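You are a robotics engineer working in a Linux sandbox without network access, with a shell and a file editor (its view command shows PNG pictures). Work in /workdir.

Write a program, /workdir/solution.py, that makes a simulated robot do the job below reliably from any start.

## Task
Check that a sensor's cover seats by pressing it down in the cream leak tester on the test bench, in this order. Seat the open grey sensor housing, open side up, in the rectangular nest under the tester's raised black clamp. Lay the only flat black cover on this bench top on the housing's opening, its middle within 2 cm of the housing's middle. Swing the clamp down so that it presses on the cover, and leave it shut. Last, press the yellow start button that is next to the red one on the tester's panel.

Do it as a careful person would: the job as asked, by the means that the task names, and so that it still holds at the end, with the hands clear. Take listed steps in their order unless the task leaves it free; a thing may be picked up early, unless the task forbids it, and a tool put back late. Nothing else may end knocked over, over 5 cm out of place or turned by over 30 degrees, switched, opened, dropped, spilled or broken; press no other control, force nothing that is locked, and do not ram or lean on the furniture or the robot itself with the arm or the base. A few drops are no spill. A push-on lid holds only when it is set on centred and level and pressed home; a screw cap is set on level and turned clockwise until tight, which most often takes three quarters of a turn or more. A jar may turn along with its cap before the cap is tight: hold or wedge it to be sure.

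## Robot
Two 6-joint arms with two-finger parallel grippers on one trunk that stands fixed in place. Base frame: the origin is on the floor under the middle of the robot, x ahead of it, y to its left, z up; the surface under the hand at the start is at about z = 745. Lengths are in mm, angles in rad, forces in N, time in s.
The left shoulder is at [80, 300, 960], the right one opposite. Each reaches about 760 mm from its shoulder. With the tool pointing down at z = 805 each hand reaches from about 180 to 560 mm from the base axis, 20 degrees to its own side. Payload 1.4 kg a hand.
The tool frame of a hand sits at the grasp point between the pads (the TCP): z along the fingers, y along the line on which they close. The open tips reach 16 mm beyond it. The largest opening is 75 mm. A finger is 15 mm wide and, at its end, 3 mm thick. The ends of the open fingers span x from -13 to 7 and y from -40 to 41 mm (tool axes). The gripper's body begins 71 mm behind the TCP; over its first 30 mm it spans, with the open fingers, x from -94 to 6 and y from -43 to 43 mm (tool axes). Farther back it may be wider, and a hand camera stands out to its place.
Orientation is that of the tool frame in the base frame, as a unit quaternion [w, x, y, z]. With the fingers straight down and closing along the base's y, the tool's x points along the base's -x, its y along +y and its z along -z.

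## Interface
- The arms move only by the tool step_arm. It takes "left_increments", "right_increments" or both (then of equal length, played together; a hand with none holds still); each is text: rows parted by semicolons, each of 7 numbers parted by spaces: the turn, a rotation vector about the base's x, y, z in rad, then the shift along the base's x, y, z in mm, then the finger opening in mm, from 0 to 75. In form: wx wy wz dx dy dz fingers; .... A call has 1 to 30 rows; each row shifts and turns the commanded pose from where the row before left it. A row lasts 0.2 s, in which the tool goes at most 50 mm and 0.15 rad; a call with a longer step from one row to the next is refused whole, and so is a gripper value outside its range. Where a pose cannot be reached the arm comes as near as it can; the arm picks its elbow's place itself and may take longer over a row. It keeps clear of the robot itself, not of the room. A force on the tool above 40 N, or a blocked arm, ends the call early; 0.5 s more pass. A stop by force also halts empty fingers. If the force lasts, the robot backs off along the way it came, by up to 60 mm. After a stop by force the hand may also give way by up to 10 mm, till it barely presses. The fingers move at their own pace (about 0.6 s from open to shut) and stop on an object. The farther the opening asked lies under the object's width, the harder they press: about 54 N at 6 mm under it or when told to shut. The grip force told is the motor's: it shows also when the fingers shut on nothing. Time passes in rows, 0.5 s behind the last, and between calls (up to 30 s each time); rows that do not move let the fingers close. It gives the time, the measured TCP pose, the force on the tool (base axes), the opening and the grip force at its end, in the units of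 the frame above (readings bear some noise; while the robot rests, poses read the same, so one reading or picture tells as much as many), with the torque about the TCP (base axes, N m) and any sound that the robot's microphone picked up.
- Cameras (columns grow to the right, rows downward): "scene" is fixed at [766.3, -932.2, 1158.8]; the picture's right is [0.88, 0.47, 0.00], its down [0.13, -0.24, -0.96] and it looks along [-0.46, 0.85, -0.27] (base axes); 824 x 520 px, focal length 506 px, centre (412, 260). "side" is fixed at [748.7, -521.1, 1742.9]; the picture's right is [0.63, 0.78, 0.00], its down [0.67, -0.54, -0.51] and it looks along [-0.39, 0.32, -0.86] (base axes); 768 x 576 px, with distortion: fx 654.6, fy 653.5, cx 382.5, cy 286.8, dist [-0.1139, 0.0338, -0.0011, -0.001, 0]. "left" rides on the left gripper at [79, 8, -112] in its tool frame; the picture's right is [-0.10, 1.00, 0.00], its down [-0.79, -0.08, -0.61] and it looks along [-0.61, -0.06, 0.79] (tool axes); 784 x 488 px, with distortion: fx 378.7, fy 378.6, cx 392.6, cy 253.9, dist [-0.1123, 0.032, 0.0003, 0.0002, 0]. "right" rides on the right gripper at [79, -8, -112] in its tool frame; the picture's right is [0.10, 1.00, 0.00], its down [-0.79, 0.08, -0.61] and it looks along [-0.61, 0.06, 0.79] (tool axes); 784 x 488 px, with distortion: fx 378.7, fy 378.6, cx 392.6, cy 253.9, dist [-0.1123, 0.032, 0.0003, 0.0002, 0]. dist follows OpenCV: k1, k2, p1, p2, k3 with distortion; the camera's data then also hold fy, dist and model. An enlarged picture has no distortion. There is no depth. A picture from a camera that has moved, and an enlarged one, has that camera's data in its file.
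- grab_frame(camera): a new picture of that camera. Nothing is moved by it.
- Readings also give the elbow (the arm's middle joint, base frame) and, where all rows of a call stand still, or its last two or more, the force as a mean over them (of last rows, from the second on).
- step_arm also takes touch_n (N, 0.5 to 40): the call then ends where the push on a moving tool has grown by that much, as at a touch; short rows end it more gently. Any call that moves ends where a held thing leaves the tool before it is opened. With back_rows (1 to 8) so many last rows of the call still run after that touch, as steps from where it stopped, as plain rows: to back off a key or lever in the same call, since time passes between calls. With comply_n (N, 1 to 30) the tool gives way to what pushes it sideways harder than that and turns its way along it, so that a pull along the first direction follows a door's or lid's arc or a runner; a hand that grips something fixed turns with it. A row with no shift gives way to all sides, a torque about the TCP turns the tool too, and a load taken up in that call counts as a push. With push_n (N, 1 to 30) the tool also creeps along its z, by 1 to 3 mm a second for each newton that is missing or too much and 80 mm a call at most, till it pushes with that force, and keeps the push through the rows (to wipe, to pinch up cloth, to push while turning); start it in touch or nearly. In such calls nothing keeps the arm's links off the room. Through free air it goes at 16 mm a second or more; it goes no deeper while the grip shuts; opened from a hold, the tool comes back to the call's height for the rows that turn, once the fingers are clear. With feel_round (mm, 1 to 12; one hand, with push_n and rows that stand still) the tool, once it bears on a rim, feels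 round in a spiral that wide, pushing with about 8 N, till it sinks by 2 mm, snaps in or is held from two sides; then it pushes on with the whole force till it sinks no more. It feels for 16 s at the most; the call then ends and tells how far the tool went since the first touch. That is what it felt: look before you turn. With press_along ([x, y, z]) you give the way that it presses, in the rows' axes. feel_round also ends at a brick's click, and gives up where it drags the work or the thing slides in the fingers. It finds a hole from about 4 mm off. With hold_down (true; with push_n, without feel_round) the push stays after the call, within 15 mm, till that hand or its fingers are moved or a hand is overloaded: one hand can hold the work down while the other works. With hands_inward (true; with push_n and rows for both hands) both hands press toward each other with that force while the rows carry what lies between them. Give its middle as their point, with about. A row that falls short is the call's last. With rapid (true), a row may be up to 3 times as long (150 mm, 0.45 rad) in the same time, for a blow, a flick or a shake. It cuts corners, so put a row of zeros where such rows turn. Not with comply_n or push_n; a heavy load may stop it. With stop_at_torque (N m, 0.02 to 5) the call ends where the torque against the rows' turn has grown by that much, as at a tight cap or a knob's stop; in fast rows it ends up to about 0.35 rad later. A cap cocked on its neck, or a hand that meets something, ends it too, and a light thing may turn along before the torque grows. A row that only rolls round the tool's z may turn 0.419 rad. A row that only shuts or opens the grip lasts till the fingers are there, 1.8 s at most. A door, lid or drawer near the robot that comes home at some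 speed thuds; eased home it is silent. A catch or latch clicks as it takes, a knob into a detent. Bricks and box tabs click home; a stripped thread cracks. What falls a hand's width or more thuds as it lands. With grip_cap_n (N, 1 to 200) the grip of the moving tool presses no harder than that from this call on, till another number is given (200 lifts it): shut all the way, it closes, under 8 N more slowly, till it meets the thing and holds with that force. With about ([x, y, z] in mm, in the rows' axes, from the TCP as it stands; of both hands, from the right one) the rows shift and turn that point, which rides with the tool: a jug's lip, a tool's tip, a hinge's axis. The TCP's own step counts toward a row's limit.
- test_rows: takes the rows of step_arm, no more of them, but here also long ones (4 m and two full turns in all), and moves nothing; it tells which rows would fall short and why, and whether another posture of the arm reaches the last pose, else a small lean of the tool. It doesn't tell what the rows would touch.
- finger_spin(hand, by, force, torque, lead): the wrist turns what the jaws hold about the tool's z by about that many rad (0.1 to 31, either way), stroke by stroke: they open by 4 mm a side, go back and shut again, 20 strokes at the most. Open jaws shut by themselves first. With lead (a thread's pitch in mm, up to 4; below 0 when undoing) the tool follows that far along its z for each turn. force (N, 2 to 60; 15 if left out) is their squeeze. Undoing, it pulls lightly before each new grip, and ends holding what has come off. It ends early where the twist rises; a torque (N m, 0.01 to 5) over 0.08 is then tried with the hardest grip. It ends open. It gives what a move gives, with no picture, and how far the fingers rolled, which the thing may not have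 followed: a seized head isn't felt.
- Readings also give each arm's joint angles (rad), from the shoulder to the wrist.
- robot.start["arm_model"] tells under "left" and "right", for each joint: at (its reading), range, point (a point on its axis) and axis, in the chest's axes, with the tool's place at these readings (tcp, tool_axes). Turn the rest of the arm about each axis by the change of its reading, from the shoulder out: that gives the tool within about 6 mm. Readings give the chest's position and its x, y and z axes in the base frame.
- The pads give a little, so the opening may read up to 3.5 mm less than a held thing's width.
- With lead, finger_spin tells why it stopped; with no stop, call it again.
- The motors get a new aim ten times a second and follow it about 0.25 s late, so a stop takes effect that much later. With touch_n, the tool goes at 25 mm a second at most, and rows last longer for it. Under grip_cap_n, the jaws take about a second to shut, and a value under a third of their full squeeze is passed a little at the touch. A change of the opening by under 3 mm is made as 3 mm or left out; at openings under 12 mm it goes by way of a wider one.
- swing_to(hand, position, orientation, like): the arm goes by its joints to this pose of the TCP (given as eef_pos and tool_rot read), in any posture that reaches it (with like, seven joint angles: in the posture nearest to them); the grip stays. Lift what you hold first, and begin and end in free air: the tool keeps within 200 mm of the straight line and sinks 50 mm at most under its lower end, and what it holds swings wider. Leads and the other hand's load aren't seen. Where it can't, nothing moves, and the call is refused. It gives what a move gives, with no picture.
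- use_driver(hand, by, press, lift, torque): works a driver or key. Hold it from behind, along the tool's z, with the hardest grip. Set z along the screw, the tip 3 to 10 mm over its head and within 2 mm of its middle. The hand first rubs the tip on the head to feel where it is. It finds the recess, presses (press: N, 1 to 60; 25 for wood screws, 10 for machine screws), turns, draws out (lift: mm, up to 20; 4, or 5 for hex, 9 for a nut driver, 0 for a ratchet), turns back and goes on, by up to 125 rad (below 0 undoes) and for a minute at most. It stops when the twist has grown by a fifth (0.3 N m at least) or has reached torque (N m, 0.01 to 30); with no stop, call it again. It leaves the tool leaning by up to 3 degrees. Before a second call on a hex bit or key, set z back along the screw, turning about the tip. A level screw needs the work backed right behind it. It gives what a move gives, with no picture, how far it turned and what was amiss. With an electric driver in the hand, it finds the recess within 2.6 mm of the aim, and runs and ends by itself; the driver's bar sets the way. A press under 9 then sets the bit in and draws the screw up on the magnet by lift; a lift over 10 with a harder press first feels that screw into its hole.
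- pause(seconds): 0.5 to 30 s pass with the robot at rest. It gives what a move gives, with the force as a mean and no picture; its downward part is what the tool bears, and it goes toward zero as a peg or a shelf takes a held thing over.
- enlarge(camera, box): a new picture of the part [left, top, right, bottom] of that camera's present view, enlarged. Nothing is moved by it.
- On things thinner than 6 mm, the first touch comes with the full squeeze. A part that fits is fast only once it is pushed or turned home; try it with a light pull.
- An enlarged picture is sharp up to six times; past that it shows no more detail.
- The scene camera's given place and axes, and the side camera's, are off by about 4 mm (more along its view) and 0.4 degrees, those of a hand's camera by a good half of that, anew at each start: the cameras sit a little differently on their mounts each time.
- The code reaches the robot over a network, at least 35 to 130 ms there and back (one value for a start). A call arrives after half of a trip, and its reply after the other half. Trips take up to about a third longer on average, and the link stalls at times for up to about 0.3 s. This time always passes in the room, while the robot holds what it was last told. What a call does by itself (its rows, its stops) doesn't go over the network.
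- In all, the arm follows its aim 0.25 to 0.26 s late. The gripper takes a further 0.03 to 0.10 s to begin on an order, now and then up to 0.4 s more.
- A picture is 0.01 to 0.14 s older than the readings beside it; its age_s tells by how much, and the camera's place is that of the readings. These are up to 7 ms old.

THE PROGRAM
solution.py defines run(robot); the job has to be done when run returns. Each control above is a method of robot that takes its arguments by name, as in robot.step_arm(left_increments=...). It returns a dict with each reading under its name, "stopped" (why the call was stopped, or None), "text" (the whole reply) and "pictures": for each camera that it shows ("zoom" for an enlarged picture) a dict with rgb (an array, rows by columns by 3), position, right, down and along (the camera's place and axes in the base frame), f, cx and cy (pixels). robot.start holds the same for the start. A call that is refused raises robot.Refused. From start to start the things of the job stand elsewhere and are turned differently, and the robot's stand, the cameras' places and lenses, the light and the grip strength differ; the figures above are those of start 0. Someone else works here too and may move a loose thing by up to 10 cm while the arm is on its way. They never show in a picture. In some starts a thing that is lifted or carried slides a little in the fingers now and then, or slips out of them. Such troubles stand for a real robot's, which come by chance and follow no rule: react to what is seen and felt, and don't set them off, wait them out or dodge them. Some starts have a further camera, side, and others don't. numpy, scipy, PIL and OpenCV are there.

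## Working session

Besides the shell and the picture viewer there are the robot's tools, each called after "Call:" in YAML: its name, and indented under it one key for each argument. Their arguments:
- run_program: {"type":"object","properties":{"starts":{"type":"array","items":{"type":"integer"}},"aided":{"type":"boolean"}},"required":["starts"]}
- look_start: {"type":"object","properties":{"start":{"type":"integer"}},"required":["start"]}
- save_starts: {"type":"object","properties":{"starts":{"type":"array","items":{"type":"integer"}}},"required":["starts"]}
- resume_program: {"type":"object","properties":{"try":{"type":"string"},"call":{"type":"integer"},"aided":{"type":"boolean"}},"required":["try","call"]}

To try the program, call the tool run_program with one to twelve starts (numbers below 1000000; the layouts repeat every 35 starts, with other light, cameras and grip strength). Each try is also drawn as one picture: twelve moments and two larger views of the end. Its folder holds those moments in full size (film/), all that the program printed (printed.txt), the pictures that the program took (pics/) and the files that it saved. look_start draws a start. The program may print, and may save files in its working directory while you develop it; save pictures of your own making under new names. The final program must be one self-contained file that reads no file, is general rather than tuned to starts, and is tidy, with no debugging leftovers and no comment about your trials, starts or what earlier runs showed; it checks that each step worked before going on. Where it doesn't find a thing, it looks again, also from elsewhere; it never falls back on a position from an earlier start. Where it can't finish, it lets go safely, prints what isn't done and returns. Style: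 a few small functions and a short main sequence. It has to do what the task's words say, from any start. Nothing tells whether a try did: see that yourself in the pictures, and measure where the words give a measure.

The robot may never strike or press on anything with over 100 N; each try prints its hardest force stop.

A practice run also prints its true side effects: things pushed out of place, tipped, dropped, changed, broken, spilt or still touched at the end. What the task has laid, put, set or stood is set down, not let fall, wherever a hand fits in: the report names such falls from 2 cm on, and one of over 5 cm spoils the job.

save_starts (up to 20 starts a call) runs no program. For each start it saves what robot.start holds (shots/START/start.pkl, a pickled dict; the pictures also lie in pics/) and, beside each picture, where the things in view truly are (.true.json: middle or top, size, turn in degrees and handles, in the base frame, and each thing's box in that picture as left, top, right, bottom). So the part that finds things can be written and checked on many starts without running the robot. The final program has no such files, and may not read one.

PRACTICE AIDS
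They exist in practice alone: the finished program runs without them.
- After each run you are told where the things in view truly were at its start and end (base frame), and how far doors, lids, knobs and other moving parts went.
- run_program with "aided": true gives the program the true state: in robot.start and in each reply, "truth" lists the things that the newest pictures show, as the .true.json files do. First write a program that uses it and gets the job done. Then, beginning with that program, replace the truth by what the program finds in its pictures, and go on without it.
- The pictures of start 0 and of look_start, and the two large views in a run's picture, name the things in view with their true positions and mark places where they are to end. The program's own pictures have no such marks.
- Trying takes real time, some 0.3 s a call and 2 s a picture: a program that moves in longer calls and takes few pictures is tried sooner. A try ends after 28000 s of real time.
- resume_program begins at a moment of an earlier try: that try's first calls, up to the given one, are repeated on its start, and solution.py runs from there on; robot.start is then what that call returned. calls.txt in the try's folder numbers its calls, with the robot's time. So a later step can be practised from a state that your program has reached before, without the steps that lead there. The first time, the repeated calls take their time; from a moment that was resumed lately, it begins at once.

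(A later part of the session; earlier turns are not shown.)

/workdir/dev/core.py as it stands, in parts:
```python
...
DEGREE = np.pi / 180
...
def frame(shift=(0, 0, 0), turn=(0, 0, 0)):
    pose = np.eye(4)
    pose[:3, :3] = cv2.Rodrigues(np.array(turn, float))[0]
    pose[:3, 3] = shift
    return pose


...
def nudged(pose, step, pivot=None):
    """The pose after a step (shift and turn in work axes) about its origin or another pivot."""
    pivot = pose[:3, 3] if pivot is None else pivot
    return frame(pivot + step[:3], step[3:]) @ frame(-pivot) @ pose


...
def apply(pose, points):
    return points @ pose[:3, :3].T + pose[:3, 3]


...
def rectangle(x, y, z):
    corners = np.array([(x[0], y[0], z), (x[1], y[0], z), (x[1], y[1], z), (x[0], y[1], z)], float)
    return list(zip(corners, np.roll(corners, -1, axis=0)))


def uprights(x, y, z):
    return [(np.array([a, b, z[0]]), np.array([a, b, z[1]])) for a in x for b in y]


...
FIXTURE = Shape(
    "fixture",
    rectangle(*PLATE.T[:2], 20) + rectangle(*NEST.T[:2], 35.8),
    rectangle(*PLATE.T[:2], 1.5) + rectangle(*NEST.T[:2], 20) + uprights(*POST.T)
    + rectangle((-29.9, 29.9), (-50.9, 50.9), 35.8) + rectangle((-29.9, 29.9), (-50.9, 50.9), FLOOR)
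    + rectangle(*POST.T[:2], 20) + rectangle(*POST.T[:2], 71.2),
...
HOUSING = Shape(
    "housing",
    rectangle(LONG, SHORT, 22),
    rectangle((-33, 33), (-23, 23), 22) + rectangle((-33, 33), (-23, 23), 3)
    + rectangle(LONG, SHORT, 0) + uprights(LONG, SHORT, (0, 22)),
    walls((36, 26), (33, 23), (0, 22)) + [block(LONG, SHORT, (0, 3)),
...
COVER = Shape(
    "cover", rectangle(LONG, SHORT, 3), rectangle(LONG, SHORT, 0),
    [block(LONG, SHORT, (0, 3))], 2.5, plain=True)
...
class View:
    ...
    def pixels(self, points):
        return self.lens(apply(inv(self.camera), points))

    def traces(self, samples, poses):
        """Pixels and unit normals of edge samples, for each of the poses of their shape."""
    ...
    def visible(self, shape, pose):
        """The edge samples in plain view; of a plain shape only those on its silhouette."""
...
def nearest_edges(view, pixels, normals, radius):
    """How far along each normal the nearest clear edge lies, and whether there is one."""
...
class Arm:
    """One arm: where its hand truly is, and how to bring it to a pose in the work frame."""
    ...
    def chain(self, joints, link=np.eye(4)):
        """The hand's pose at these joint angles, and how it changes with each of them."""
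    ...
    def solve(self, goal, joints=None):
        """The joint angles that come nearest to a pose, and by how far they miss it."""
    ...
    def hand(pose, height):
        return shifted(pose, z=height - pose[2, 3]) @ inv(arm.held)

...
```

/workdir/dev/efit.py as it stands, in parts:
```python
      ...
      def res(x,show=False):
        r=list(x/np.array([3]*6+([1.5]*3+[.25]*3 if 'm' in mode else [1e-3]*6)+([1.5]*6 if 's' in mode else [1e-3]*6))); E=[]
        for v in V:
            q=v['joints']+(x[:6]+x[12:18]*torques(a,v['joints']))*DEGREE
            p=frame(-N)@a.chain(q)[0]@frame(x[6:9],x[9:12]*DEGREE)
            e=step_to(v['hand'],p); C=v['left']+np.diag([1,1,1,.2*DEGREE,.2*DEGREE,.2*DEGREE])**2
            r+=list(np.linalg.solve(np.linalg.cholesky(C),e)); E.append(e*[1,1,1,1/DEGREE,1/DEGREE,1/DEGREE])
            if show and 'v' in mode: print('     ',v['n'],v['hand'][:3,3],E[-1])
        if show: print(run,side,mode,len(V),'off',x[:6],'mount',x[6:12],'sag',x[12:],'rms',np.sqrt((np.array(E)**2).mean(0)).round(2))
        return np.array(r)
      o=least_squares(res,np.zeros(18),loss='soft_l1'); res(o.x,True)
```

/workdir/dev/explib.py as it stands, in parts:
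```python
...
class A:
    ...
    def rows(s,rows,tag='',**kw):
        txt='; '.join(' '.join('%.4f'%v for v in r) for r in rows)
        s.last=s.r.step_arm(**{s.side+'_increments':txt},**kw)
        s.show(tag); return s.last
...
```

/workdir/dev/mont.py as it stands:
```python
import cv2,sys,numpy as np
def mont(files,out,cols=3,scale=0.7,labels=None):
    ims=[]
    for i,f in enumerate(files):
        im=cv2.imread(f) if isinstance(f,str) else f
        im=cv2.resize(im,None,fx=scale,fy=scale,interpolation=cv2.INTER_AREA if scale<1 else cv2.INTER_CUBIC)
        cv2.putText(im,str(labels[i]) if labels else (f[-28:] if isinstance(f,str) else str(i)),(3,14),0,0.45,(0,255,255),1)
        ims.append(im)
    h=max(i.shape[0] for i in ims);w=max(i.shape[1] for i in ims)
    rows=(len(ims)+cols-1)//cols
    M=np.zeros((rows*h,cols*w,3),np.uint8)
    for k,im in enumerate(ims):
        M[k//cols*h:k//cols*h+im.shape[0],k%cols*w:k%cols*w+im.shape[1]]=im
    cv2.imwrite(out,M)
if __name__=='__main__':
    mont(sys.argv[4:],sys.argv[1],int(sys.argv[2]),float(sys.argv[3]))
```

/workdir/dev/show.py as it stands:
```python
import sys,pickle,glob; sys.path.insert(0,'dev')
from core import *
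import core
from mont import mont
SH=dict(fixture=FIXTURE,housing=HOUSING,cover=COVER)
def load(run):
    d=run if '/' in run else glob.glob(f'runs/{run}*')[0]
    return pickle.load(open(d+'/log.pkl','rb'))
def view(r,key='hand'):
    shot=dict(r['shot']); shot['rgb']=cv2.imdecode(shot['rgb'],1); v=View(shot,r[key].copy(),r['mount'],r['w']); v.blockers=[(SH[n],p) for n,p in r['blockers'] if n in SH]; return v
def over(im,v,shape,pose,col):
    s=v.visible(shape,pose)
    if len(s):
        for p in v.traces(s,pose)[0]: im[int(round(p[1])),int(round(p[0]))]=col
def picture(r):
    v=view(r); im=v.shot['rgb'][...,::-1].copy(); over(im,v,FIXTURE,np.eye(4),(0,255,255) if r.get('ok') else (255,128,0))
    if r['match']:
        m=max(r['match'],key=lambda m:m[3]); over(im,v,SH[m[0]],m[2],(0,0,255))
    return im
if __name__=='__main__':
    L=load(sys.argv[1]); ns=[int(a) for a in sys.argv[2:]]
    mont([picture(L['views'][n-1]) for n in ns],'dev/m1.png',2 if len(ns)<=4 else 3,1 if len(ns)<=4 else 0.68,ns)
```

```bash
cd /workdir && python3 - <<'E'
import re
s=open('dev/efit.py').read()
s=s.replace("+([1.5]*6 if 's' in mode else [1e-3]*6)))","+([1.5]*6 if 's' in mode else [1e-3]*6)+[30]*3))").replace("frame(-N)@","frame(x[18:21]-N)@").replace("np.zeros(18)","np.zeros(21)").replace("'sag',x[12:]","'sag',x[12:18] if 's' in mode else '','base',x[18:],'home',(frame(x[18:21])@a.chain(a.home+x[:6]*DEGREE)[0]-a.chain(a.home)[0])[:3,3]")
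open('dev/efit.py','w').write(s)
E
python3 dev/efit.py o,m,ms 012_start12 012_start1 012_start2 012_start3 | cut -c5-
```

```text
start12 right o 18 off [-0.1 -0.2  1.3  4.2 -0.1  0.0] mount [ 0.0 -0.0 -0.0  0.0 -0.0  0.0] sag  base [21.4 -1.5  3.1] home [-2.6 -1.7  3.8] rms [ 1.7  1.5  1.3  0.2  0.3  0.2]
start12 right m 18 off [-0.1 -0.0  0.6  4.6 -0.3  0.0] mount [-0.3 -2.3 -2.7  0.2 -0.2  0.0] sag  base [21.3 -0.9 -1.3] home [-1.5 -0.5  1.0] rms [ 0.8  1.2  1.3  0.2  0.3  0.2]
start12 right ms 18 off [ 0.1 -0.6  0.3  4.7 -0.3  0.2] mount [-0.3 -2.0 -0.5  0.2 -0.1  0.0] sag [ 0.0  0.3  0.4  1.4 -0.2 -0.0] base [21.9 -1.7 -0.0] home [ 1.3 -0.3  6.3] rms [ 0.8  1.3  1.3  0.2  0.2  0.2]
start12 left o 5 off [ 1.0  0.0 -1.1 -2.9  2.5 -0.2] mount [ 0.0  0.0 -0.0 -0.0 -0.0 -0.0] sag  base [-16.5   4.1  -0.2] home [ 1.7  5.3  1.9] rms [ 1.3  2.1  0.6  0.4  0.3  0.2]
start12 left m 5 off [ 1.1  0.2 -1.1 -3.0  2.2 -0.2] mount [ 1.1  1.1 -0.3 -0.4 -0.0 -0.0] sag  base [-15.9   3.8   0.9] home [ 2.3  3.7  1.8] rms [ 0.8  2.0  0.6  0.3  0.2  0.2]
start12 left ms 5 off [ 1.3 -1.3 -0.5 -3.1  2.3  0.1] mount [ 1.3  0.9 -0.3 -0.3 -0.0 -0.0] sag [ 0.0  0.7  0.5  0.3 -0.3 -0.0] base [-12.1   3.2   1.0] home [ 5.5  1.7  8.5] rms [ 0.9  1.9  0.7  0.3  0.2  0.2]
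start1 right o 19 off [ 0.2 -1.2  1.3  4.3  1.1 -3.7] mount [ 0.0 -0.0 -0.0 -0.0 -0.0  0.0] sag  base [21.1  4.1 -2.0] home [-2.1 -1.1  3.9] rms [ 1.3  2.6  2.2  0.5  0.5  0.3]
start1 right m 19 off [ 0.2 -0.9  1.3  4.1  1.1 -3.8] mount [ 1.1 -1.8 -1.8 -0.0 -0.2  0.0] sag  base [21.9  5.0 -2.3] home [-1.0 -0.2  1.9] rms [ 0.6  2.2  2.1  0.4  0.5  0.3]
start1 right ms 19 off [ 0.3 -1.3  0.8  4.1  1.1 -3.6] mount [ 0.9 -1.5 -0.4 -0.1 -0.2  0.0] sag [ 0.0  0.4  0.6  0.7 -1.0  0.1] base [22.0  4.2 -0.9] home [ 2.2 -0.0  6.9] rms [ 0.6  2.4  2.1  0.4  0.5  0.3]
start1 left o 5 off [-0.4  0.6 -1.1  1.2  0.0  1.9] mount [-0.0  0.0 -0.0 -0.0 -0.0 -0.0] sag  base [ 1.8  2.8 -4.0] home [ 2.6  3.2 -2.0] rms [ 1.0  1.2  1.9  0.7  0.1  0.2]
start1 left m 5 off [-0.8  0.5 -0.5  0.8 -0.3  1.5] mount [-0.8  2.7 -0.1 -0.3 -0.2 -0.0] sag  base [-0.7 -0.7 -2.9] home [-1.7  0.6 -2.3] rms [ 0.6  0.6  2.0  0.6  0.1  0.2]
start1 left ms 5 off [-0.7 -0.3 -1.2  0.6 -0.2  1.6] mount [-0.7  2.3 -0.0 -0.2 -0.1 -0.0] sag [-0.0  0.5  1.4  0.9  0.2 -0.0] base [ 0.7 -1.1 -1.9] home [ 5.3  0.1  3.8] rms [ 0.6  0.6  2.0  0.6  0.1  0.2]
start2 right o 19 off [ 0.1 -0.5  1.3  2.3  1.8  0.8] mount [-0.0  0.0 -0.0  0.0 -0.0 -0.0] sag  base [ 14.9   3.7   1.4] home [-1.1 -0.4  1.7] rms [ 1.0  1.9  1.1  0.5  0.4  0.2]
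start2 right m 19 off [ 0.1 -0.6  1.1  2.8  1.5  0.9] mount [-1.3  0.2 -0.7  0.3 -0.5  0.0] sag  base [15.6  3.0 -1.0] home [-1.2  0.1  1.0] rms [ 0.7  1.8  1.1  0.4  0.2  0.2]
start2 right ms 19 off [ 0.2 -1.1  1.1  2.8  1.5  1.0] mount [-1.2  0.3  0.0  0.2 -0.4 -0.0] sag [-0.0  0.3  0.1  0.8  0.1  0.1] base [16.1  2.7 -0.6] home [-0.2  0.4  3.8] rms [ 0.6  1.9  1.1  0.4  0.2  0.2]
start2 left o 4 off [-1.1  0.7  0.0 -0.2  0.4  1.6] mount [-0.0  0.0  0.0  0.0 -0.0 -0.0] sag  base [-6.0  1.3  6.3] home [-6.1  5.8  3.2] rms [ 0.8  0.7  0.8  0.2  0.1  0.1]
start2 left m 4 off [-1.1  0.7 -0.0 -0.0  0.4  1.6] mount [-0.3  0.9  0.1  0.0 -0.1 -0.0] sag  base [-6.4 -0.1  5.8] home [-7.0  4.7  3.2] rms [ 0.6  0.5  0.7  0.1  0.1  0.1]
start2 left ms 4 off [-0.9 -0.1  0.3  0.0  0.5  1.8] mount [-0.3  0.9  0.1  0.0 -0.1 -0.0] sag [-0.0  0.3  0.0 -0.1  0.1 -0.0] base [-4.3 -0.8  5.3] home [-6.3  3.2  4.5] rms [ 0.6  0.5  0.6  0.1  0.1  0.1]
start3 right o 19 off [ 0.2 -0.4  0.4 -3.0  1.2 -1.8] mount [ 0.0 -0.0 -0.0 -0.0 -0.0  0.0] sag  base [-11.9   2.3   1.7] home [-1.0 -1.7  0.5] rms [ 0.7  1.9  1.3  0.4  0.4  0.3]
start3 right m 19 off [ 0.1 -0.3  0.4 -3.0  1.2 -1.8] mount [ 0.4 -0.4  0.1 -0.0 -0.1 -0.0] sag  base [-11.6   2.6   2.2] home [-0.8 -1.5  0.7] rms [ 0.7  1.9  1.3  0.4  0.4  0.3]
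start3 right ms 19 off [ 0.3 -1.1  0.9 -2.9  1.2 -1.6] mount [ 0.5 -0.2  0.7 -0.0 -0.1 -0.0] sag [-0.0  0.4 -0.3  1.1 -0.1 -0.0] base [-10.2   2.4   2.0] home [-1.5 -1.0  3.0] rms [ 0.7  1.9  1.3  0.4  0.3  0.3]
start3 left o 5 off [ 0.1  0.9 -1.1 -3.1  1.5  0.8] mount [-0.0  0.0  0.0 -0.0 -0.0 -0.0] sag  base [-19.1   3.4   0.9] home [-1.2  6.1 -2.5] rms [ 4.6  2.9  4.1  2.3  1.2  0.7]
start3 left m 5 off [ 0.1  0.9 -1.2 -3.0  1.4  0.8] mount [-0.3  0.4  0.1 -0.0 -0.1 -0.0] sag  base [-19.2   3.0   0.5] home [-1.6  5.6 -2.5] rms [ 4.6  2.9  4.0  2.3  1.2  0.7]
start3 left ms 5 off [ 0.3  0.0 -0.5 -3.0  1.5  0.9] mount [-0.3  0.5  0.1  0.0 -0.0 -0.0] sag [-0.0  0.4 -0.1  0.2 -0.0 -0.0] base [-17.0   2.0   0.5] home [-1.3  3.8  0.2] rms [ 4.5  3.1  4.2  2.4  1.1  0.7]
```

```bash
cd /workdir && cat > dev/stiff.py <<'E'
import sys; sys.path.insert(0,'dev')
from show import *
np.set_printoptions(precision=2,suppress=True,linewidth=170,sign=' ',floatmode='fixed')
def series(run,side='right',tmax=1e9):
    L=load(run); st=dict(L['start']); st['pictures']={side:dict(position=[0,0,0],right=[1,0,0],down=[0,1,0],along=[0,0,1])}
    a=Arm(type('R',(),dict(start=st)),side); a.stand=np.eye(4); core.LIMIT_MARGIN=np.zeros(6); cmd=a.chain(a.joints)[0]; out=[]
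    for name,k,r in L['calls']:
        if name=='swing_to' or r.get('stopped') or r.get('clock',0)>tmax: break
        if name!='step_arm': continue
        a.reply=r; rows=k.get(side+'_increments')
        if not rows: continue
        for row in rows.split(';'):
            v=np.array(row.split(),float); cmd=nudged(cmd,np.r_[v[3:6],v[:3]])
        qc=a.solve(cmd,a.joints)[0]; J=a.chain(a.joints)[1]
        tau=J.T@np.r_[np.array(r[side+'_ft_force'])/1000,r[side+'_moment']]
        out.append((qc-a.joints,tau))
    return np.array(out)
if __name__=='__main__':
  for run in sys.argv[1:]:
    o=series(run); lag,tau=o[:,0],o[:,1]
    P=[np.polyfit(lag[:,j],-tau[:,j],1) for j in range(6)]
    print(run,len(o),'kp',np.array(P)[:,0],'res deg',np.array([np.std(lag[:,j]-(-tau[:,j]-P[j][1])/P[j][0]) for j in range(6)])/DEGREE)
    print('     lag min',lag.min(0)/DEGREE,'max',lag.max(0)/DEGREE)
E
python3 dev/stiff.py 012_start12 012_start1 012_start2 012_start3 011_start4
```

```text
012_start12 21 kp [ 41.60 -26.74 111.42 -85.53 -19.28   6.52] res deg [ 0.40  1.12  0.63  0.68  0.27  1.53]
     lag min [-0.54 -0.99 -1.54 -0.98 -0.46 -0.65] max [ 0.39  1.34  0.99  1.16  0.56  0.64]
012_start1 19 kp [ 1.93 -2.72  2.47  1.63 -0.56  0.06] res deg [   9.33   10.98   34.28   33.41   14.29  158.42]
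     lag min [ -9.63  -8.78  -0.74  -1.00  -9.25 -15.27] max [ 0.27  0.72  9.29  9.86  0.63  0.50]
012_start2 19 kp [ 0.96 -0.22 -2.17 -8.89  1.52 -1.21] res deg [  21.21  112.17   34.61    5.79    6.47    7.03]
     lag min [-2.15 -1.80 -1.09 -0.63 -1.88 -3.50] max [ 0.25  1.00  2.34  2.34  0.48  0.69]
012_start3 19 kp [ 39.37 -25.47 136.09 -53.73 -11.15   7.78] res deg [ 0.43  0.96  0.42  1.10  0.70  1.37]
     lag min [-0.54 -0.88 -0.85 -0.48 -0.47 -0.65] max [ 0.63  0.85  0.70  0.92  0.66  0.97]
011_start4 58 kp [ 11.57  21.68  97.91 -19.19   7.74   6.62] res deg [ 1.62  2.49  0.66  3.25  0.97  1.59]
     lag min [-0.27 -1.30 -1.26 -1.77 -0.40 -0.44] max [ 0.31  1.96  1.00  0.60  0.54  0.40]
```

```bash
cd /workdir && python3 - <<'E'
import sys; sys.path.insert(0,'dev')
from stiff import *
for run in ('012_start1','012_start2'):
    L=load(run)
    for i,(n,k,r) in enumerate(L['calls']):
        if n=='step_arm':
            x=[l for l in r['text'].split('\n') if not l.startswith(('left_','right_','chest','clock')) and 'allow a turn' not in l]
            if x: print(run,i+1, r['clock'], x[0][:330], r['right_eef_pos'],np.degrees(r['right_joint angles']).round(0))
o=series('012_start12')
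for l,t in o[:14]: print(l/DEGREE,t)
E
grep move runs/012_start1/trace.txt | cut -c1-130 | head -22
```

```text
012_start1 33 44.8 right hand out of reach, approached as far as the arm can: row 5 (row 5: the arm would meet the robot's body; short by 4.0 mm and 0.017 rad) [263.6, -240.4, 938.5] [ 18.00 -35.00   0.00 142.00  41.00  94.00   8.00]
012_start2 33 47.0 right hand out of reach, approached as far as the arm can: row 7 (row 7: the arm would meet the robot's body; short by 7.0 mm and 0.017 rad) [242.6, -231.7, 933.6] [ 19.00 -32.00   0.00 139.00  48.00  88.00   0.00]
[ 0.32 -0.75 -0.20 -0.06  0.51  0.49] [-0.17  0.67  0.41 -0.26  0.13 -0.06]
[-0.53  0.60  0.29 -0.15 -0.19 -0.59] [ 0.09 -0.53 -0.48  0.12 -0.03  0.08]
[-0.54  0.50 -1.13  0.72 -0.46 -0.31] [ 0.13  0.54  1.61  0.84 -0.10  0.18]
[ 0.23 -0.12  0.04 -0.13  0.49  0.44] [-0.56  0.64  1.37  0.71  0.32 -0.14]
[ 0.24  0.93 -0.42  0.22  0.34  0.26] [-0.47 -0.47 -0.57 -0.17  0.19 -0.06]
[-0.41  0.49 -0.09  0.00 -0.36 -0.65] [ 0.58  0.65  1.79  1.37 -0.19 -0.03]
[-0.13 -0.83  0.19  0.13 -0.15  0.58] [ 0.16 -0.36 -1.36 -1.03 -0.08  0.12]
[-0.12  1.34 -1.54  1.16  0.04  0.06] [ 0.69  0.96  2.28  1.72 -0.15 -0.29]
[ 0.24 -0.66 -0.32  0.13  0.14  0.64] [-0.46 -0.37 -1.75 -1.36  0.14  0.21]
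[ 0.24  0.43 -0.34  0.33  0.12 -0.34] [ 0.13  0.46  0.91  0.65 -0.02 -0.07]
[-0.18 -0.90  0.48 -0.24 -0.11 -0.07] [ 0.36 -0.61 -2.43 -1.83 -0.05 -0.10]
[ 0.39  0.73 -0.59  0.50  0.04 -0.16] [-0.36  1.26  2.43  1.72  0.01  0.33]
[-0.28  0.80 -0.71  0.38  0.01 -0.57] [-0.46  1.39  2.70  2.31 -0.04  0.43]
[-0.29 -0.63  0.01 -0.39 -0.24 -0.23] [ 0.27 -0.49 -1.67 -1.20  0.01 -0.17]
     move r 1 (296.7 -150.0 285.7 | yaw -0.0 tilt 12.0) err [ 0.3 -0.1  1.7] 0.5 F [ 1. -2. -2.] w 75.0 t 3.0
     move r 1 (-233.3 -60.0 285.7 | yaw -0.0 tilt 12.0) err [ 1.2  0.7 -1.1] 0.3 F [2. 2. 4.] w 75.0 t 5.8
     move r 1 (-203.3 0.0 185.7 | yaw -0.0 tilt 12.0) err [ 0.5 -0.7  1.6] 0.4 F [ 0. -1.  2.] w 75.0 t 8.1
     move r 1 (-140.0 0.0 126.0 | yaw -0.0 tilt 0.0) err [ 0.8 -0.2  0.9] 0.4 F [-3.  0. -1.] w 75.0 t 10.2
     move r 1 (-100.0 0.0 106.0 | yaw -90.0 tilt 0.0) err [ 0.6 -1.2  1.1] 0.4 F [ 3.  0. -1.] w 75.0 t 14.7
     move r 1 (-50.0 0.0 101.0 | yaw -90.0 tilt 0.0) err [ 0.4 -0.9  1. ] 0.4 F [-6. -0. -1.] w 75.0 t 16.6
     move r 1 (-100.0 0.0 106.0 | yaw -90.0 tilt 0.0) err [-0.3 -1.4  1.8] 0.4 F [ 6.  1. -1.] w 75.0 t 18.2
     move r 1 (-130.0 80.0 106.0 | yaw -45.0 tilt 0.0) err [-0.2 -1.3  0.8] 0.2 F [-3. -1.  0.] w 75.0 t 21.1
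     move r 1 (-150.0 -120.0 116.0 | yaw 40.0 tilt 0.0) err [-0.6  0.1  0.7] 0.3 F [1. 1. 0.] w 75.0 t 25.5
     move r 1 (-90.0 -0.0 106.0 | yaw 90.0 tilt 0.0) err [1.3 0.1 0.4] 0.4 F [-4. -2. -0.] w 75.0 t 28.6
     move r 1 (-50.0 -0.0 101.0 | yaw 90.0 tilt 0.0) err [-1.  -1.4 -0.7] 0.2 F [-9. -4. -0.] w 75.0 t 30.2
     move r 1 (-90.0 -140.0 106.0 | yaw 90.0 tilt 0.0) err [-0.  -0.2  0.3] 0.4 F [7. 0. 0.] w 75.0 t 32.7
     move r 1 (-132.6 -61.0 115.8 | yaw 20.0 tilt 10.0) err [-0.1 -1.2 -0.3] 0.3 F [ 3.  0. -1.] w 75.0 t 36.7
     move r 1 (-108.0 0.0 163.9 | yaw -0.0 tilt 30.0) err [1.8 0.7 2.1] 0.8 F [ 2. -0. -2.] w 75.0 t 38.9
     move r 1 (-71.3 0.0 211.3 | yaw -0.0 tilt 45.0) err [ 1.   0.1 -1.1] 0.5 F [2. 1. 1.] w 75.0 t 40.8
     move r 1 (-151.3 0.0 211.3 | yaw -0.0 tilt 45.0) err [-0.6 -1.6 -2.6] 0.6 F [3. 0. 2.] w 75.0 t 42.8
     move r 1 (-255.1 -101.9 185.0 | yaw 20.0 tilt 20.0) err [-36.5 -35.3 -11.6] 11.1 F [2. 2. 2.] w 75.0 t 44.8
     move r 1 (-255.1 61.9 185.0 | yaw -20.0 tilt 20.0) err [-2.8 -2.6 -7.1] 1.1 F [ 2. -0.  0.] w 75.0 t 47.5
     move r 1 (-233.3 -60.0 285.7 | yaw -0.0 tilt 12.0) err [-4.2 -1.5 -5.8] 1.0 F [-3.  1. -4.] w 75.0 t 50.2
     move r 1 (-109.8 -111.5 174.8 | yaw 5.0 tilt 3.5) err [-1.9 -0.8 -0.2] 0.2 F [-5.  1. -2.] w 75.0 t 54.5
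     move l 1 (-232.9 261.7 285.7 | yaw -30.0 tilt 12.0) err [ 1.1 -0.7  1.7] 0.2 F [-1.  1. -1.] w 75.0 t 58.0
     move l 1 (-202.5 202.1 185.7 | yaw -40.0 tilt 12.0) err [-1.6 -0.6 -0.6] 0.3 F [-0.  1.  2.] w 75.0 t 60.2
```

```bash
cd /workdir && cat > dev/rates.py <<'E'
import sys; sys.path.insert(0,'dev')
from rob import *
from collections import defaultdict
def rates(shape,items):
    R=defaultdict(list); O=defaultdict(list)
    for v,pose in items:
        s=v.visible(shape,pose); px,n=v.traces(s,pose); away,found=nearest_edges(v,px,n,2)
        for smp,a,f,nn,p in zip(s,away,found,n,px):
            ax=abs(smp[1]).argmax(); key=(ax,)+tuple(np.round(np.delete(smp[0],ax).astype(float),1))
            R[key].append(f and abs(a)<1)
    for k in sorted(R): print('xyz'[k[0]],k[1:],len(R[k]),'%.2f'%np.mean(R[k]),end=' | ')
    print()
items=[]
for run in ('012_start12','012_start1','012_start2','012_start3'):
    L=load(run); D=pickle.load(open(f'dev/rob_{run}.pkl','rb'))
    for d in D:
        if d['q']>0.66 and d['vis']>200:
            v=view(L['views'][d['n']-1]); v.hand=d['hand']; items.append((v,np.eye(4)))
np.set_printoptions(legacy='1.25')
rates(FIXTURE,items); print(len(FIXTURE.edges),len(HOUSING.edges),len(COVER.edges))
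print(L['calls'][0][2].keys())
E
python3 dev/rates.py
```

```text
x (-100.0, 1.5) 377 0.92 | x (-100.0, 20.0) 2453 0.93 | x (-58.8, 20.0) 463 0.72 | x (-58.8, 35.8) 1210 0.83 | x (-50.9, 30.0) 613 0.87 | x (-50.9, 35.8) 961 0.74 | x (-29.8, 20.0) 216 0.88 | x (-29.8, 71.2) 366 0.84 | x (29.8, 20.0) 246 0.75 | x (29.8, 71.2) 399 0.81 | x (50.9, 30.0) 558 0.95 | x (50.9, 35.8) 1105 0.72 | x (58.8, 20.0) 688 0.63 | x (58.8, 35.8) 1466 0.88 | x (100.0, 1.5) 1105 0.79 | x (100.0, 20.0) 2771 0.85 | y (-90.0, 1.5) 3102 0.95 | y (-90.0, 20.0) 3444 0.93 | y (-38.0, 20.0) 2257 0.26 | y (-38.0, 35.8) 2187 0.95 | y (-29.9, 30.0) 50 0.32 | y (-29.9, 35.8) 1913 0.75 | y (29.9, 30.0) 2016 0.99 | y (29.9, 35.8) 2022 0.99 | y (38.0, 35.8) 2324 0.85 | y (72.4, 20.0) 1119 0.85 | y (72.4, 71.2) 967 0.87 | y (101.0, 71.2) 129 0.43 | y (130.0, 20.0) 1915 0.97 | z (72.4, -29.8) 919 0.94 | z (72.4, 29.8) 909 0.82 | z (101.0, -29.8) 284 0.77 | z (101.0, 29.8) 313 0.95 | 
900 400 192
dict_keys(['stopped', 'text', 'clock', 'left_eef_pos', 'left_tool_rot', 'left_ft_force', 'left_moment', 'left_gripper_width', 'left_grasp_force', 'left_joint angles', 'left_elbow', 'right_eef_pos', 'right_tool_rot', 'right_ft_force', 'right_moment', 'right_gripper_width', 'right_grasp_force', 'right_joint angles', 'right_elbow', "right joints allow a turn about the tool's z of", 'chest position', 'chest axes'])
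```

```bash
cd /workdir && cat > dev/offs.py <<'E'
import sys; sys.path.insert(0,'dev')
from rob import *
from collections import defaultdict
def offsets(shape,items,radius=4):
    R=defaultdict(list)
    for v,pose in items:
        s=v.visible(shape,pose); px,n=v.traces(s,pose); away,found=nearest_edges(v,px,n,radius)
        P=s[:,0].astype(float); G=np.array([((v.pixels(apply(pose,P+e*.01))-v.pixels(apply(pose,P)))*n).sum(1)*100 for e in np.eye(3)]).T
        for smp,a,f,g in zip(s,away,found,G):
            ax=abs(smp[1]).argmax(); key=(int(ax),)+tuple(round(float(x),1) for x in np.delete(smp[0],ax))
            R[key].append(np.r_[np.delete(g,ax),a,f])
    for k in sorted(R):
        D=np.array(R[k]); F=D[D[:,3]>0]
        if len(F)<60: continue
        x=np.zeros(2)
        for _ in range(20):
            w=1/(1+((F[:,2]-F[:,:2]@x)/.7)**2); x=np.linalg.solve(F[:,:2].T@(w[:,None]*F[:,:2])+np.eye(2)*len(F)*.01,F[:,:2].T@(w*F[:,2]))
        print('xyz'[k[0]],k[1:],len(D),'found %.2f in1 %.2f -> %.2f'%(len(F)/len(D),(abs(F[:,2])<1).sum()/len(D),(abs(F[:,2]-F[:,:2]@x)<1).sum()/len(D)),'shift %.1f %.1f'%tuple(x))
if __name__=='__main__':
  items=[]
  for run in ('012_start12','012_start1','012_start2','012_start3'):
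    L=load(run); D=pickle.load(open(f'dev/rob_{run}.pkl','rb'))
    for d in D:
        if d['q']>0.66 and d['vis']>200:
            v=view(L['views'][d['n']-1]); v.hand=d['hand']; items.append((v,np.eye(4)))
  offsets(FIXTURE,items)
  v=[v for v,_ in items if abs(v.hand[0,3]+95)<12 and v.hand[2,3]<130]
  ims=[]
  for w in v[:2]+v[3:5]:
    im=w.shot['rgb'][...,::-1].copy(); c=w.pixels(np.array([[0,0,30.]]))[0].astype(int); big=cv2.resize(np.clip(im*1.6,0,255).astype(np.uint8),None,fx=3,fy=3,interpolation=cv2.INTER_CUBIC)
    for p in w.traces(w.visible(FIXTURE,np.eye(4)),np.eye(4))[0]: cv2.circle(big,(int(p[0]*3+1.5),int(p[1]*3+1.5)),1,(0,255,255),-1)
    big=cv2.copyMakeBorder(big,500,500,500,500,cv2.BORDER_CONSTANT); ims.append(big[c[1]*3+500-280:c[1]*3+500+280,c[0]*3+500-380:c[0]*3+500+380])
  mont(ims,'dev/m1.png',2,1,range(4))
E
python3 dev/offs.py
```

```text
x (-100.0, 1.5) 377 found 0.99 in1 0.85 -> 0.88 shift 0.1 -0.6
x (-100.0, 20.0) 2453 found 1.00 in1 0.92 -> 0.92 shift 0.1 0.1
x (-58.8, 20.0) 463 found 1.00 in1 0.72 -> 0.85 shift -0.3 2.1
x (-58.8, 35.8) 1210 found 0.98 in1 0.80 -> 0.80 shift -0.0 0.2
x (-50.9, 30.0) 613 found 1.00 in1 0.81 -> 0.81 shift -0.2 -0.6
x (-50.9, 35.8) 961 found 1.00 in1 0.68 -> 0.85 shift -0.8 -0.5
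x (-29.8, 20.0) 216 found 1.00 in1 0.88 -> 0.90 shift 0.2 0.0
x (-29.8, 71.2) 366 found 1.00 in1 0.83 -> 0.92 shift -0.2 0.9
x (29.8, 20.0) 246 found 1.00 in1 0.75 -> 0.96 shift 0.4 2.0
x (29.8, 71.2) 399 found 0.99 in1 0.80 -> 0.84 shift 0.1 0.9
x (50.9, 30.0) 558 found 1.00 in1 0.87 -> 0.86 shift -0.3 0.1
x (50.9, 35.8) 1105 found 0.98 in1 0.68 -> 0.87 shift 0.9 -0.7
x (58.8, 20.0) 688 found 1.00 in1 0.62 -> 0.91 shift 0.7 2.6
x (58.8, 35.8) 1466 found 0.99 in1 0.86 -> 0.86 shift -0.0 0.2
x (100.0, 1.5) 1105 found 1.00 in1 0.75 -> 0.79 shift 0.1 -0.8
x (100.0, 20.0) 2771 found 1.00 in1 0.82 -> 0.88 shift -0.3 0.4
y (-90.0, 1.5) 3102 found 1.00 in1 0.94 -> 0.95 shift 0.0 -0.3
y (-90.0, 20.0) 3444 found 1.00 in1 0.91 -> 0.91 shift 0.1 0.2
y (-38.0, 20.0) 2257 found 1.00 in1 0.23 -> 0.82 shift -0.0 2.9
y (-38.0, 35.8) 2187 found 1.00 in1 0.94 -> 0.94 shift -0.0 0.0
y (-29.9, 35.8) 1913 found 0.91 in1 0.68 -> 0.79 shift -1.0 0.9
y (29.9, 30.0) 2016 found 1.00 in1 0.99 -> 0.99 shift 0.1 -0.3
y (29.9, 35.8) 2022 found 1.00 in1 0.99 -> 0.99 shift 0.2 -0.5
y (38.0, 35.8) 2324 found 0.97 in1 0.80 -> 0.79 shift 0.1 -0.0
y (72.4, 20.0) 1119 found 1.00 in1 0.85 -> 0.98 shift -1.1 1.6
y (72.4, 71.2) 967 found 1.00 in1 0.87 -> 0.88 shift -0.5 0.5
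y (101.0, 71.2) 129 found 1.00 in1 0.41 -> 0.92 shift -0.2 1.5
y (130.0, 20.0) 1915 found 0.99 in1 0.96 -> 0.96 shift -0.2 0.3
z (72.4, -29.8) 919 found 1.00 in1 0.94 -> 0.94 shift 0.1 -0.1
z (72.4, 29.8) 909 found 1.00 in1 0.80 -> 0.88 shift 0.1 0.3
z (101.0, -29.8) 284 found 1.00 in1 0.76 -> 0.80 shift -0.0 0.3
z (101.0, 29.8) 313 found 1.00 in1 0.94 -> 0.96 shift -1.3 0.4
```

View /workdir/dev/m1.png

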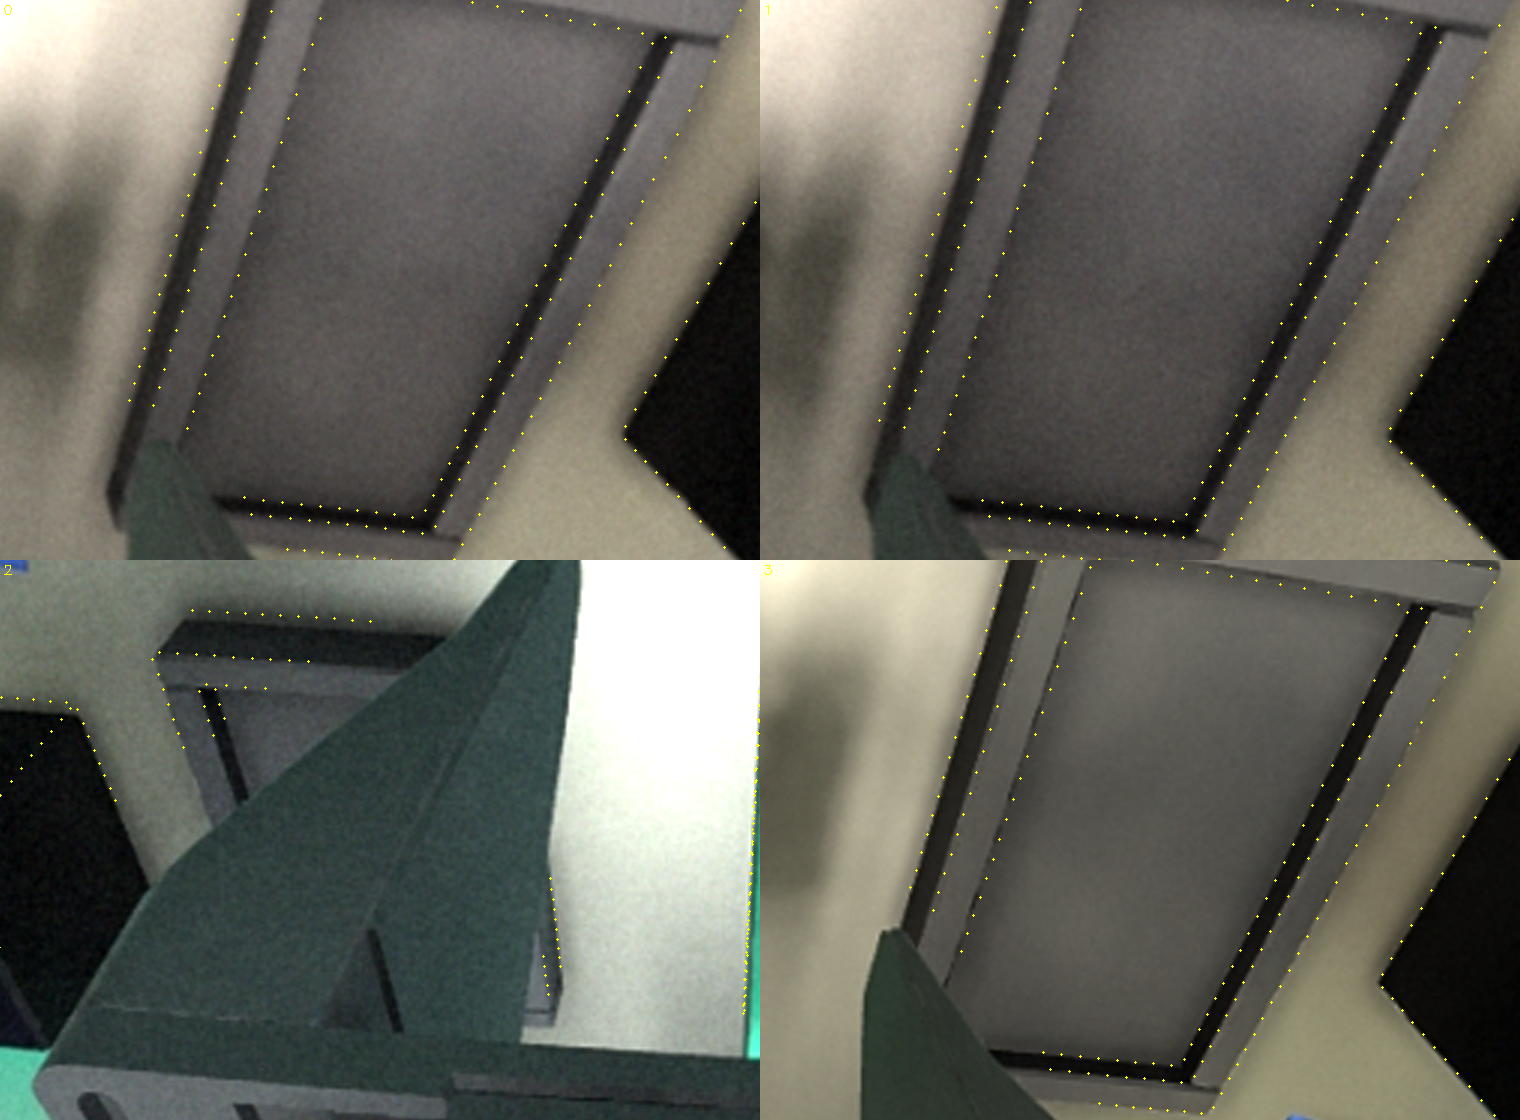

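```bash
cd /workdir && cat > dev/ba2.py <<'E'
import sys; sys.path.insert(0,'dev')
from rob import *
np.set_printoptions(precision=2)
names='ptop pbot px0 px1 nx ny rim ix iy floor qx0 qx1 qy qtop'.split()
def build(d):
    ptop,pbot,px0,px1,nx,ny,rim,ix,iy,floor,qx0,qx1,qy,qtop=d
    P=((px0,px1),(-100,100)); N=((-nx,nx),(-ny,ny)); I=((-ix,ix),(-iy,iy)); Q=((qx0,qx1),(-qy,qy))
    return rectangle(*P,ptop)+rectangle(*N,rim)+rectangle(*P,pbot)+rectangle(*N,ptop)+uprights(*Q,(ptop,qtop))+rectangle(*I,rim)+rectangle(*I,floor)+rectangle(*Q,ptop)+rectangle(*Q,qtop)
d0=np.array([20,1.5,-90,130,38,58.8,35.8,29.9,50.9,30,72.4,101,29.8,71.2]); d=d0.copy()
cnt=[max(2,int(norm(b-a)/4)) for a,b in build(d0)]
def pts(d): return np.array([a+(b-a)*(i+.5)/c for (a,b),c in zip(build(d),cnt) for i in range(c)])
items=[]
for run in ('012_start12','012_start1','012_start2','012_start3'):
    L=load(run); D=pickle.load(open(f'dev/rob_{run}.pkl','rb'))
    for x in D:
        if x['q']>0.7 and x['vis']>250:
            v=view(L['views'][x['n']-1]); v.hand=x['hand']; vis=v.visible(FIXTURE,np.eye(4))
            idx=np.array([abs(FIXTURE.edges-s).sum((1,2)).argmin() for s in vis]); items.append((v,idx))
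assert abs(pts(d0)-FIXTURE.edges[:,0]).max()<1e-3
B=np.array([pts(d0+e)-pts(d0) for e in np.eye(len(d0))])
for it in range(6):
    P=pts(d); H=np.eye(len(d))*.1; H[9,9]=1e7; g=np.zeros(len(d)); qs=[]
    keep=[]
    for v,idx in items:
        s=FIXTURE.edges[idx].copy(); s[:,0]=P[idx]; px,n=v.traces(s,np.eye(4)); away,found=nearest_edges(v,px,n,4 if it<3 else 2); p=P[idx]
        G=np.array([((v.pixels(p+e*.01)-v.pixels(p))*n).sum(1)*100 for e in np.eye(3)]).T
        A=np.c_[G,np.cross(p,G)]; C=np.einsum('knj,nj->nk',B[:,idx],G); w=found/(1+(away/(1.5 if it<3 else .7))**2)
        Ai=inv(A.T@(w[:,None]*A)+np.eye(6)*1e-3); AC=A.T@(w[:,None]*C); Aa=A.T@(w*away)
        H+=C.T@(w[:,None]*C)-AC.T@Ai@AC; g+=C.T@(w*away)-AC.T@Ai@Aa; keep.append((Ai,AC,Aa)); qs.append((found&(abs(away)<1)).mean())
    dd=np.linalg.solve(H,g); d+=dd
    for (v,idx),(Ai,AC,Aa) in zip(items,keep): v.hand=inv(nudged(np.eye(4),Ai@(Aa-AC@dd)))@v.hand
    print('q %.3f min %.2f'%(np.mean(qs),min(qs)),' '.join('%s %.1f'%x for x in zip(names,d)))
E
python3 dev/ba2.py
```

```text
q 0.824 min 0.66 ptop 21.2 pbot 1.5 px0 -90.3 px1 129.5 nx 38.1 ny 59.0 rim 36.2 ix 30.1 iy 51.6 floor 30.0 qx0 72.2 qx1 100.5 qy 30.0 qtop 72.4
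q 0.847 min 0.69 ptop 21.7 pbot 1.8 px0 -90.6 px1 129.0 nx 38.1 ny 59.1 rim 36.3 ix 30.2 iy 51.9 floor 30.0 qx0 71.9 qx1 100.0 qy 30.0 qtop 72.9
q 0.856 min 0.72 ptop 22.0 pbot 1.9 px0 -90.7 px1 128.6 nx 38.1 ny 59.2 rim 36.3 ix 30.3 iy 52.0 floor 30.0 qx0 71.7 qx1 99.7 qy 30.0 qtop 73.2
q 0.879 min 0.71 ptop 21.9 pbot 2.1 px0 -90.9 px1 128.5 nx 38.1 ny 59.3 rim 36.2 ix 30.2 iy 52.0 floor 30.0 qx0 71.7 qx1 99.5 qy 30.0 qtop 73.1
q 0.880 min 0.70 ptop 22.0 pbot 2.2 px0 -91.0 px1 128.5 nx 38.1 ny 59.4 rim 36.2 ix 30.2 iy 52.0 floor 30.0 qx0 71.6 qx1 99.4 qy 30.0 qtop 73.1
q 0.882 min 0.70 ptop 22.0 pbot 2.3 px0 -91.1 px1 128.4 nx 38.2 ny 59.4 rim 36.2 ix 30.2 iy 52.0 floor 30.0 qx0 71.6 qx1 99.3 qy 30.0 qtop 73.1
```

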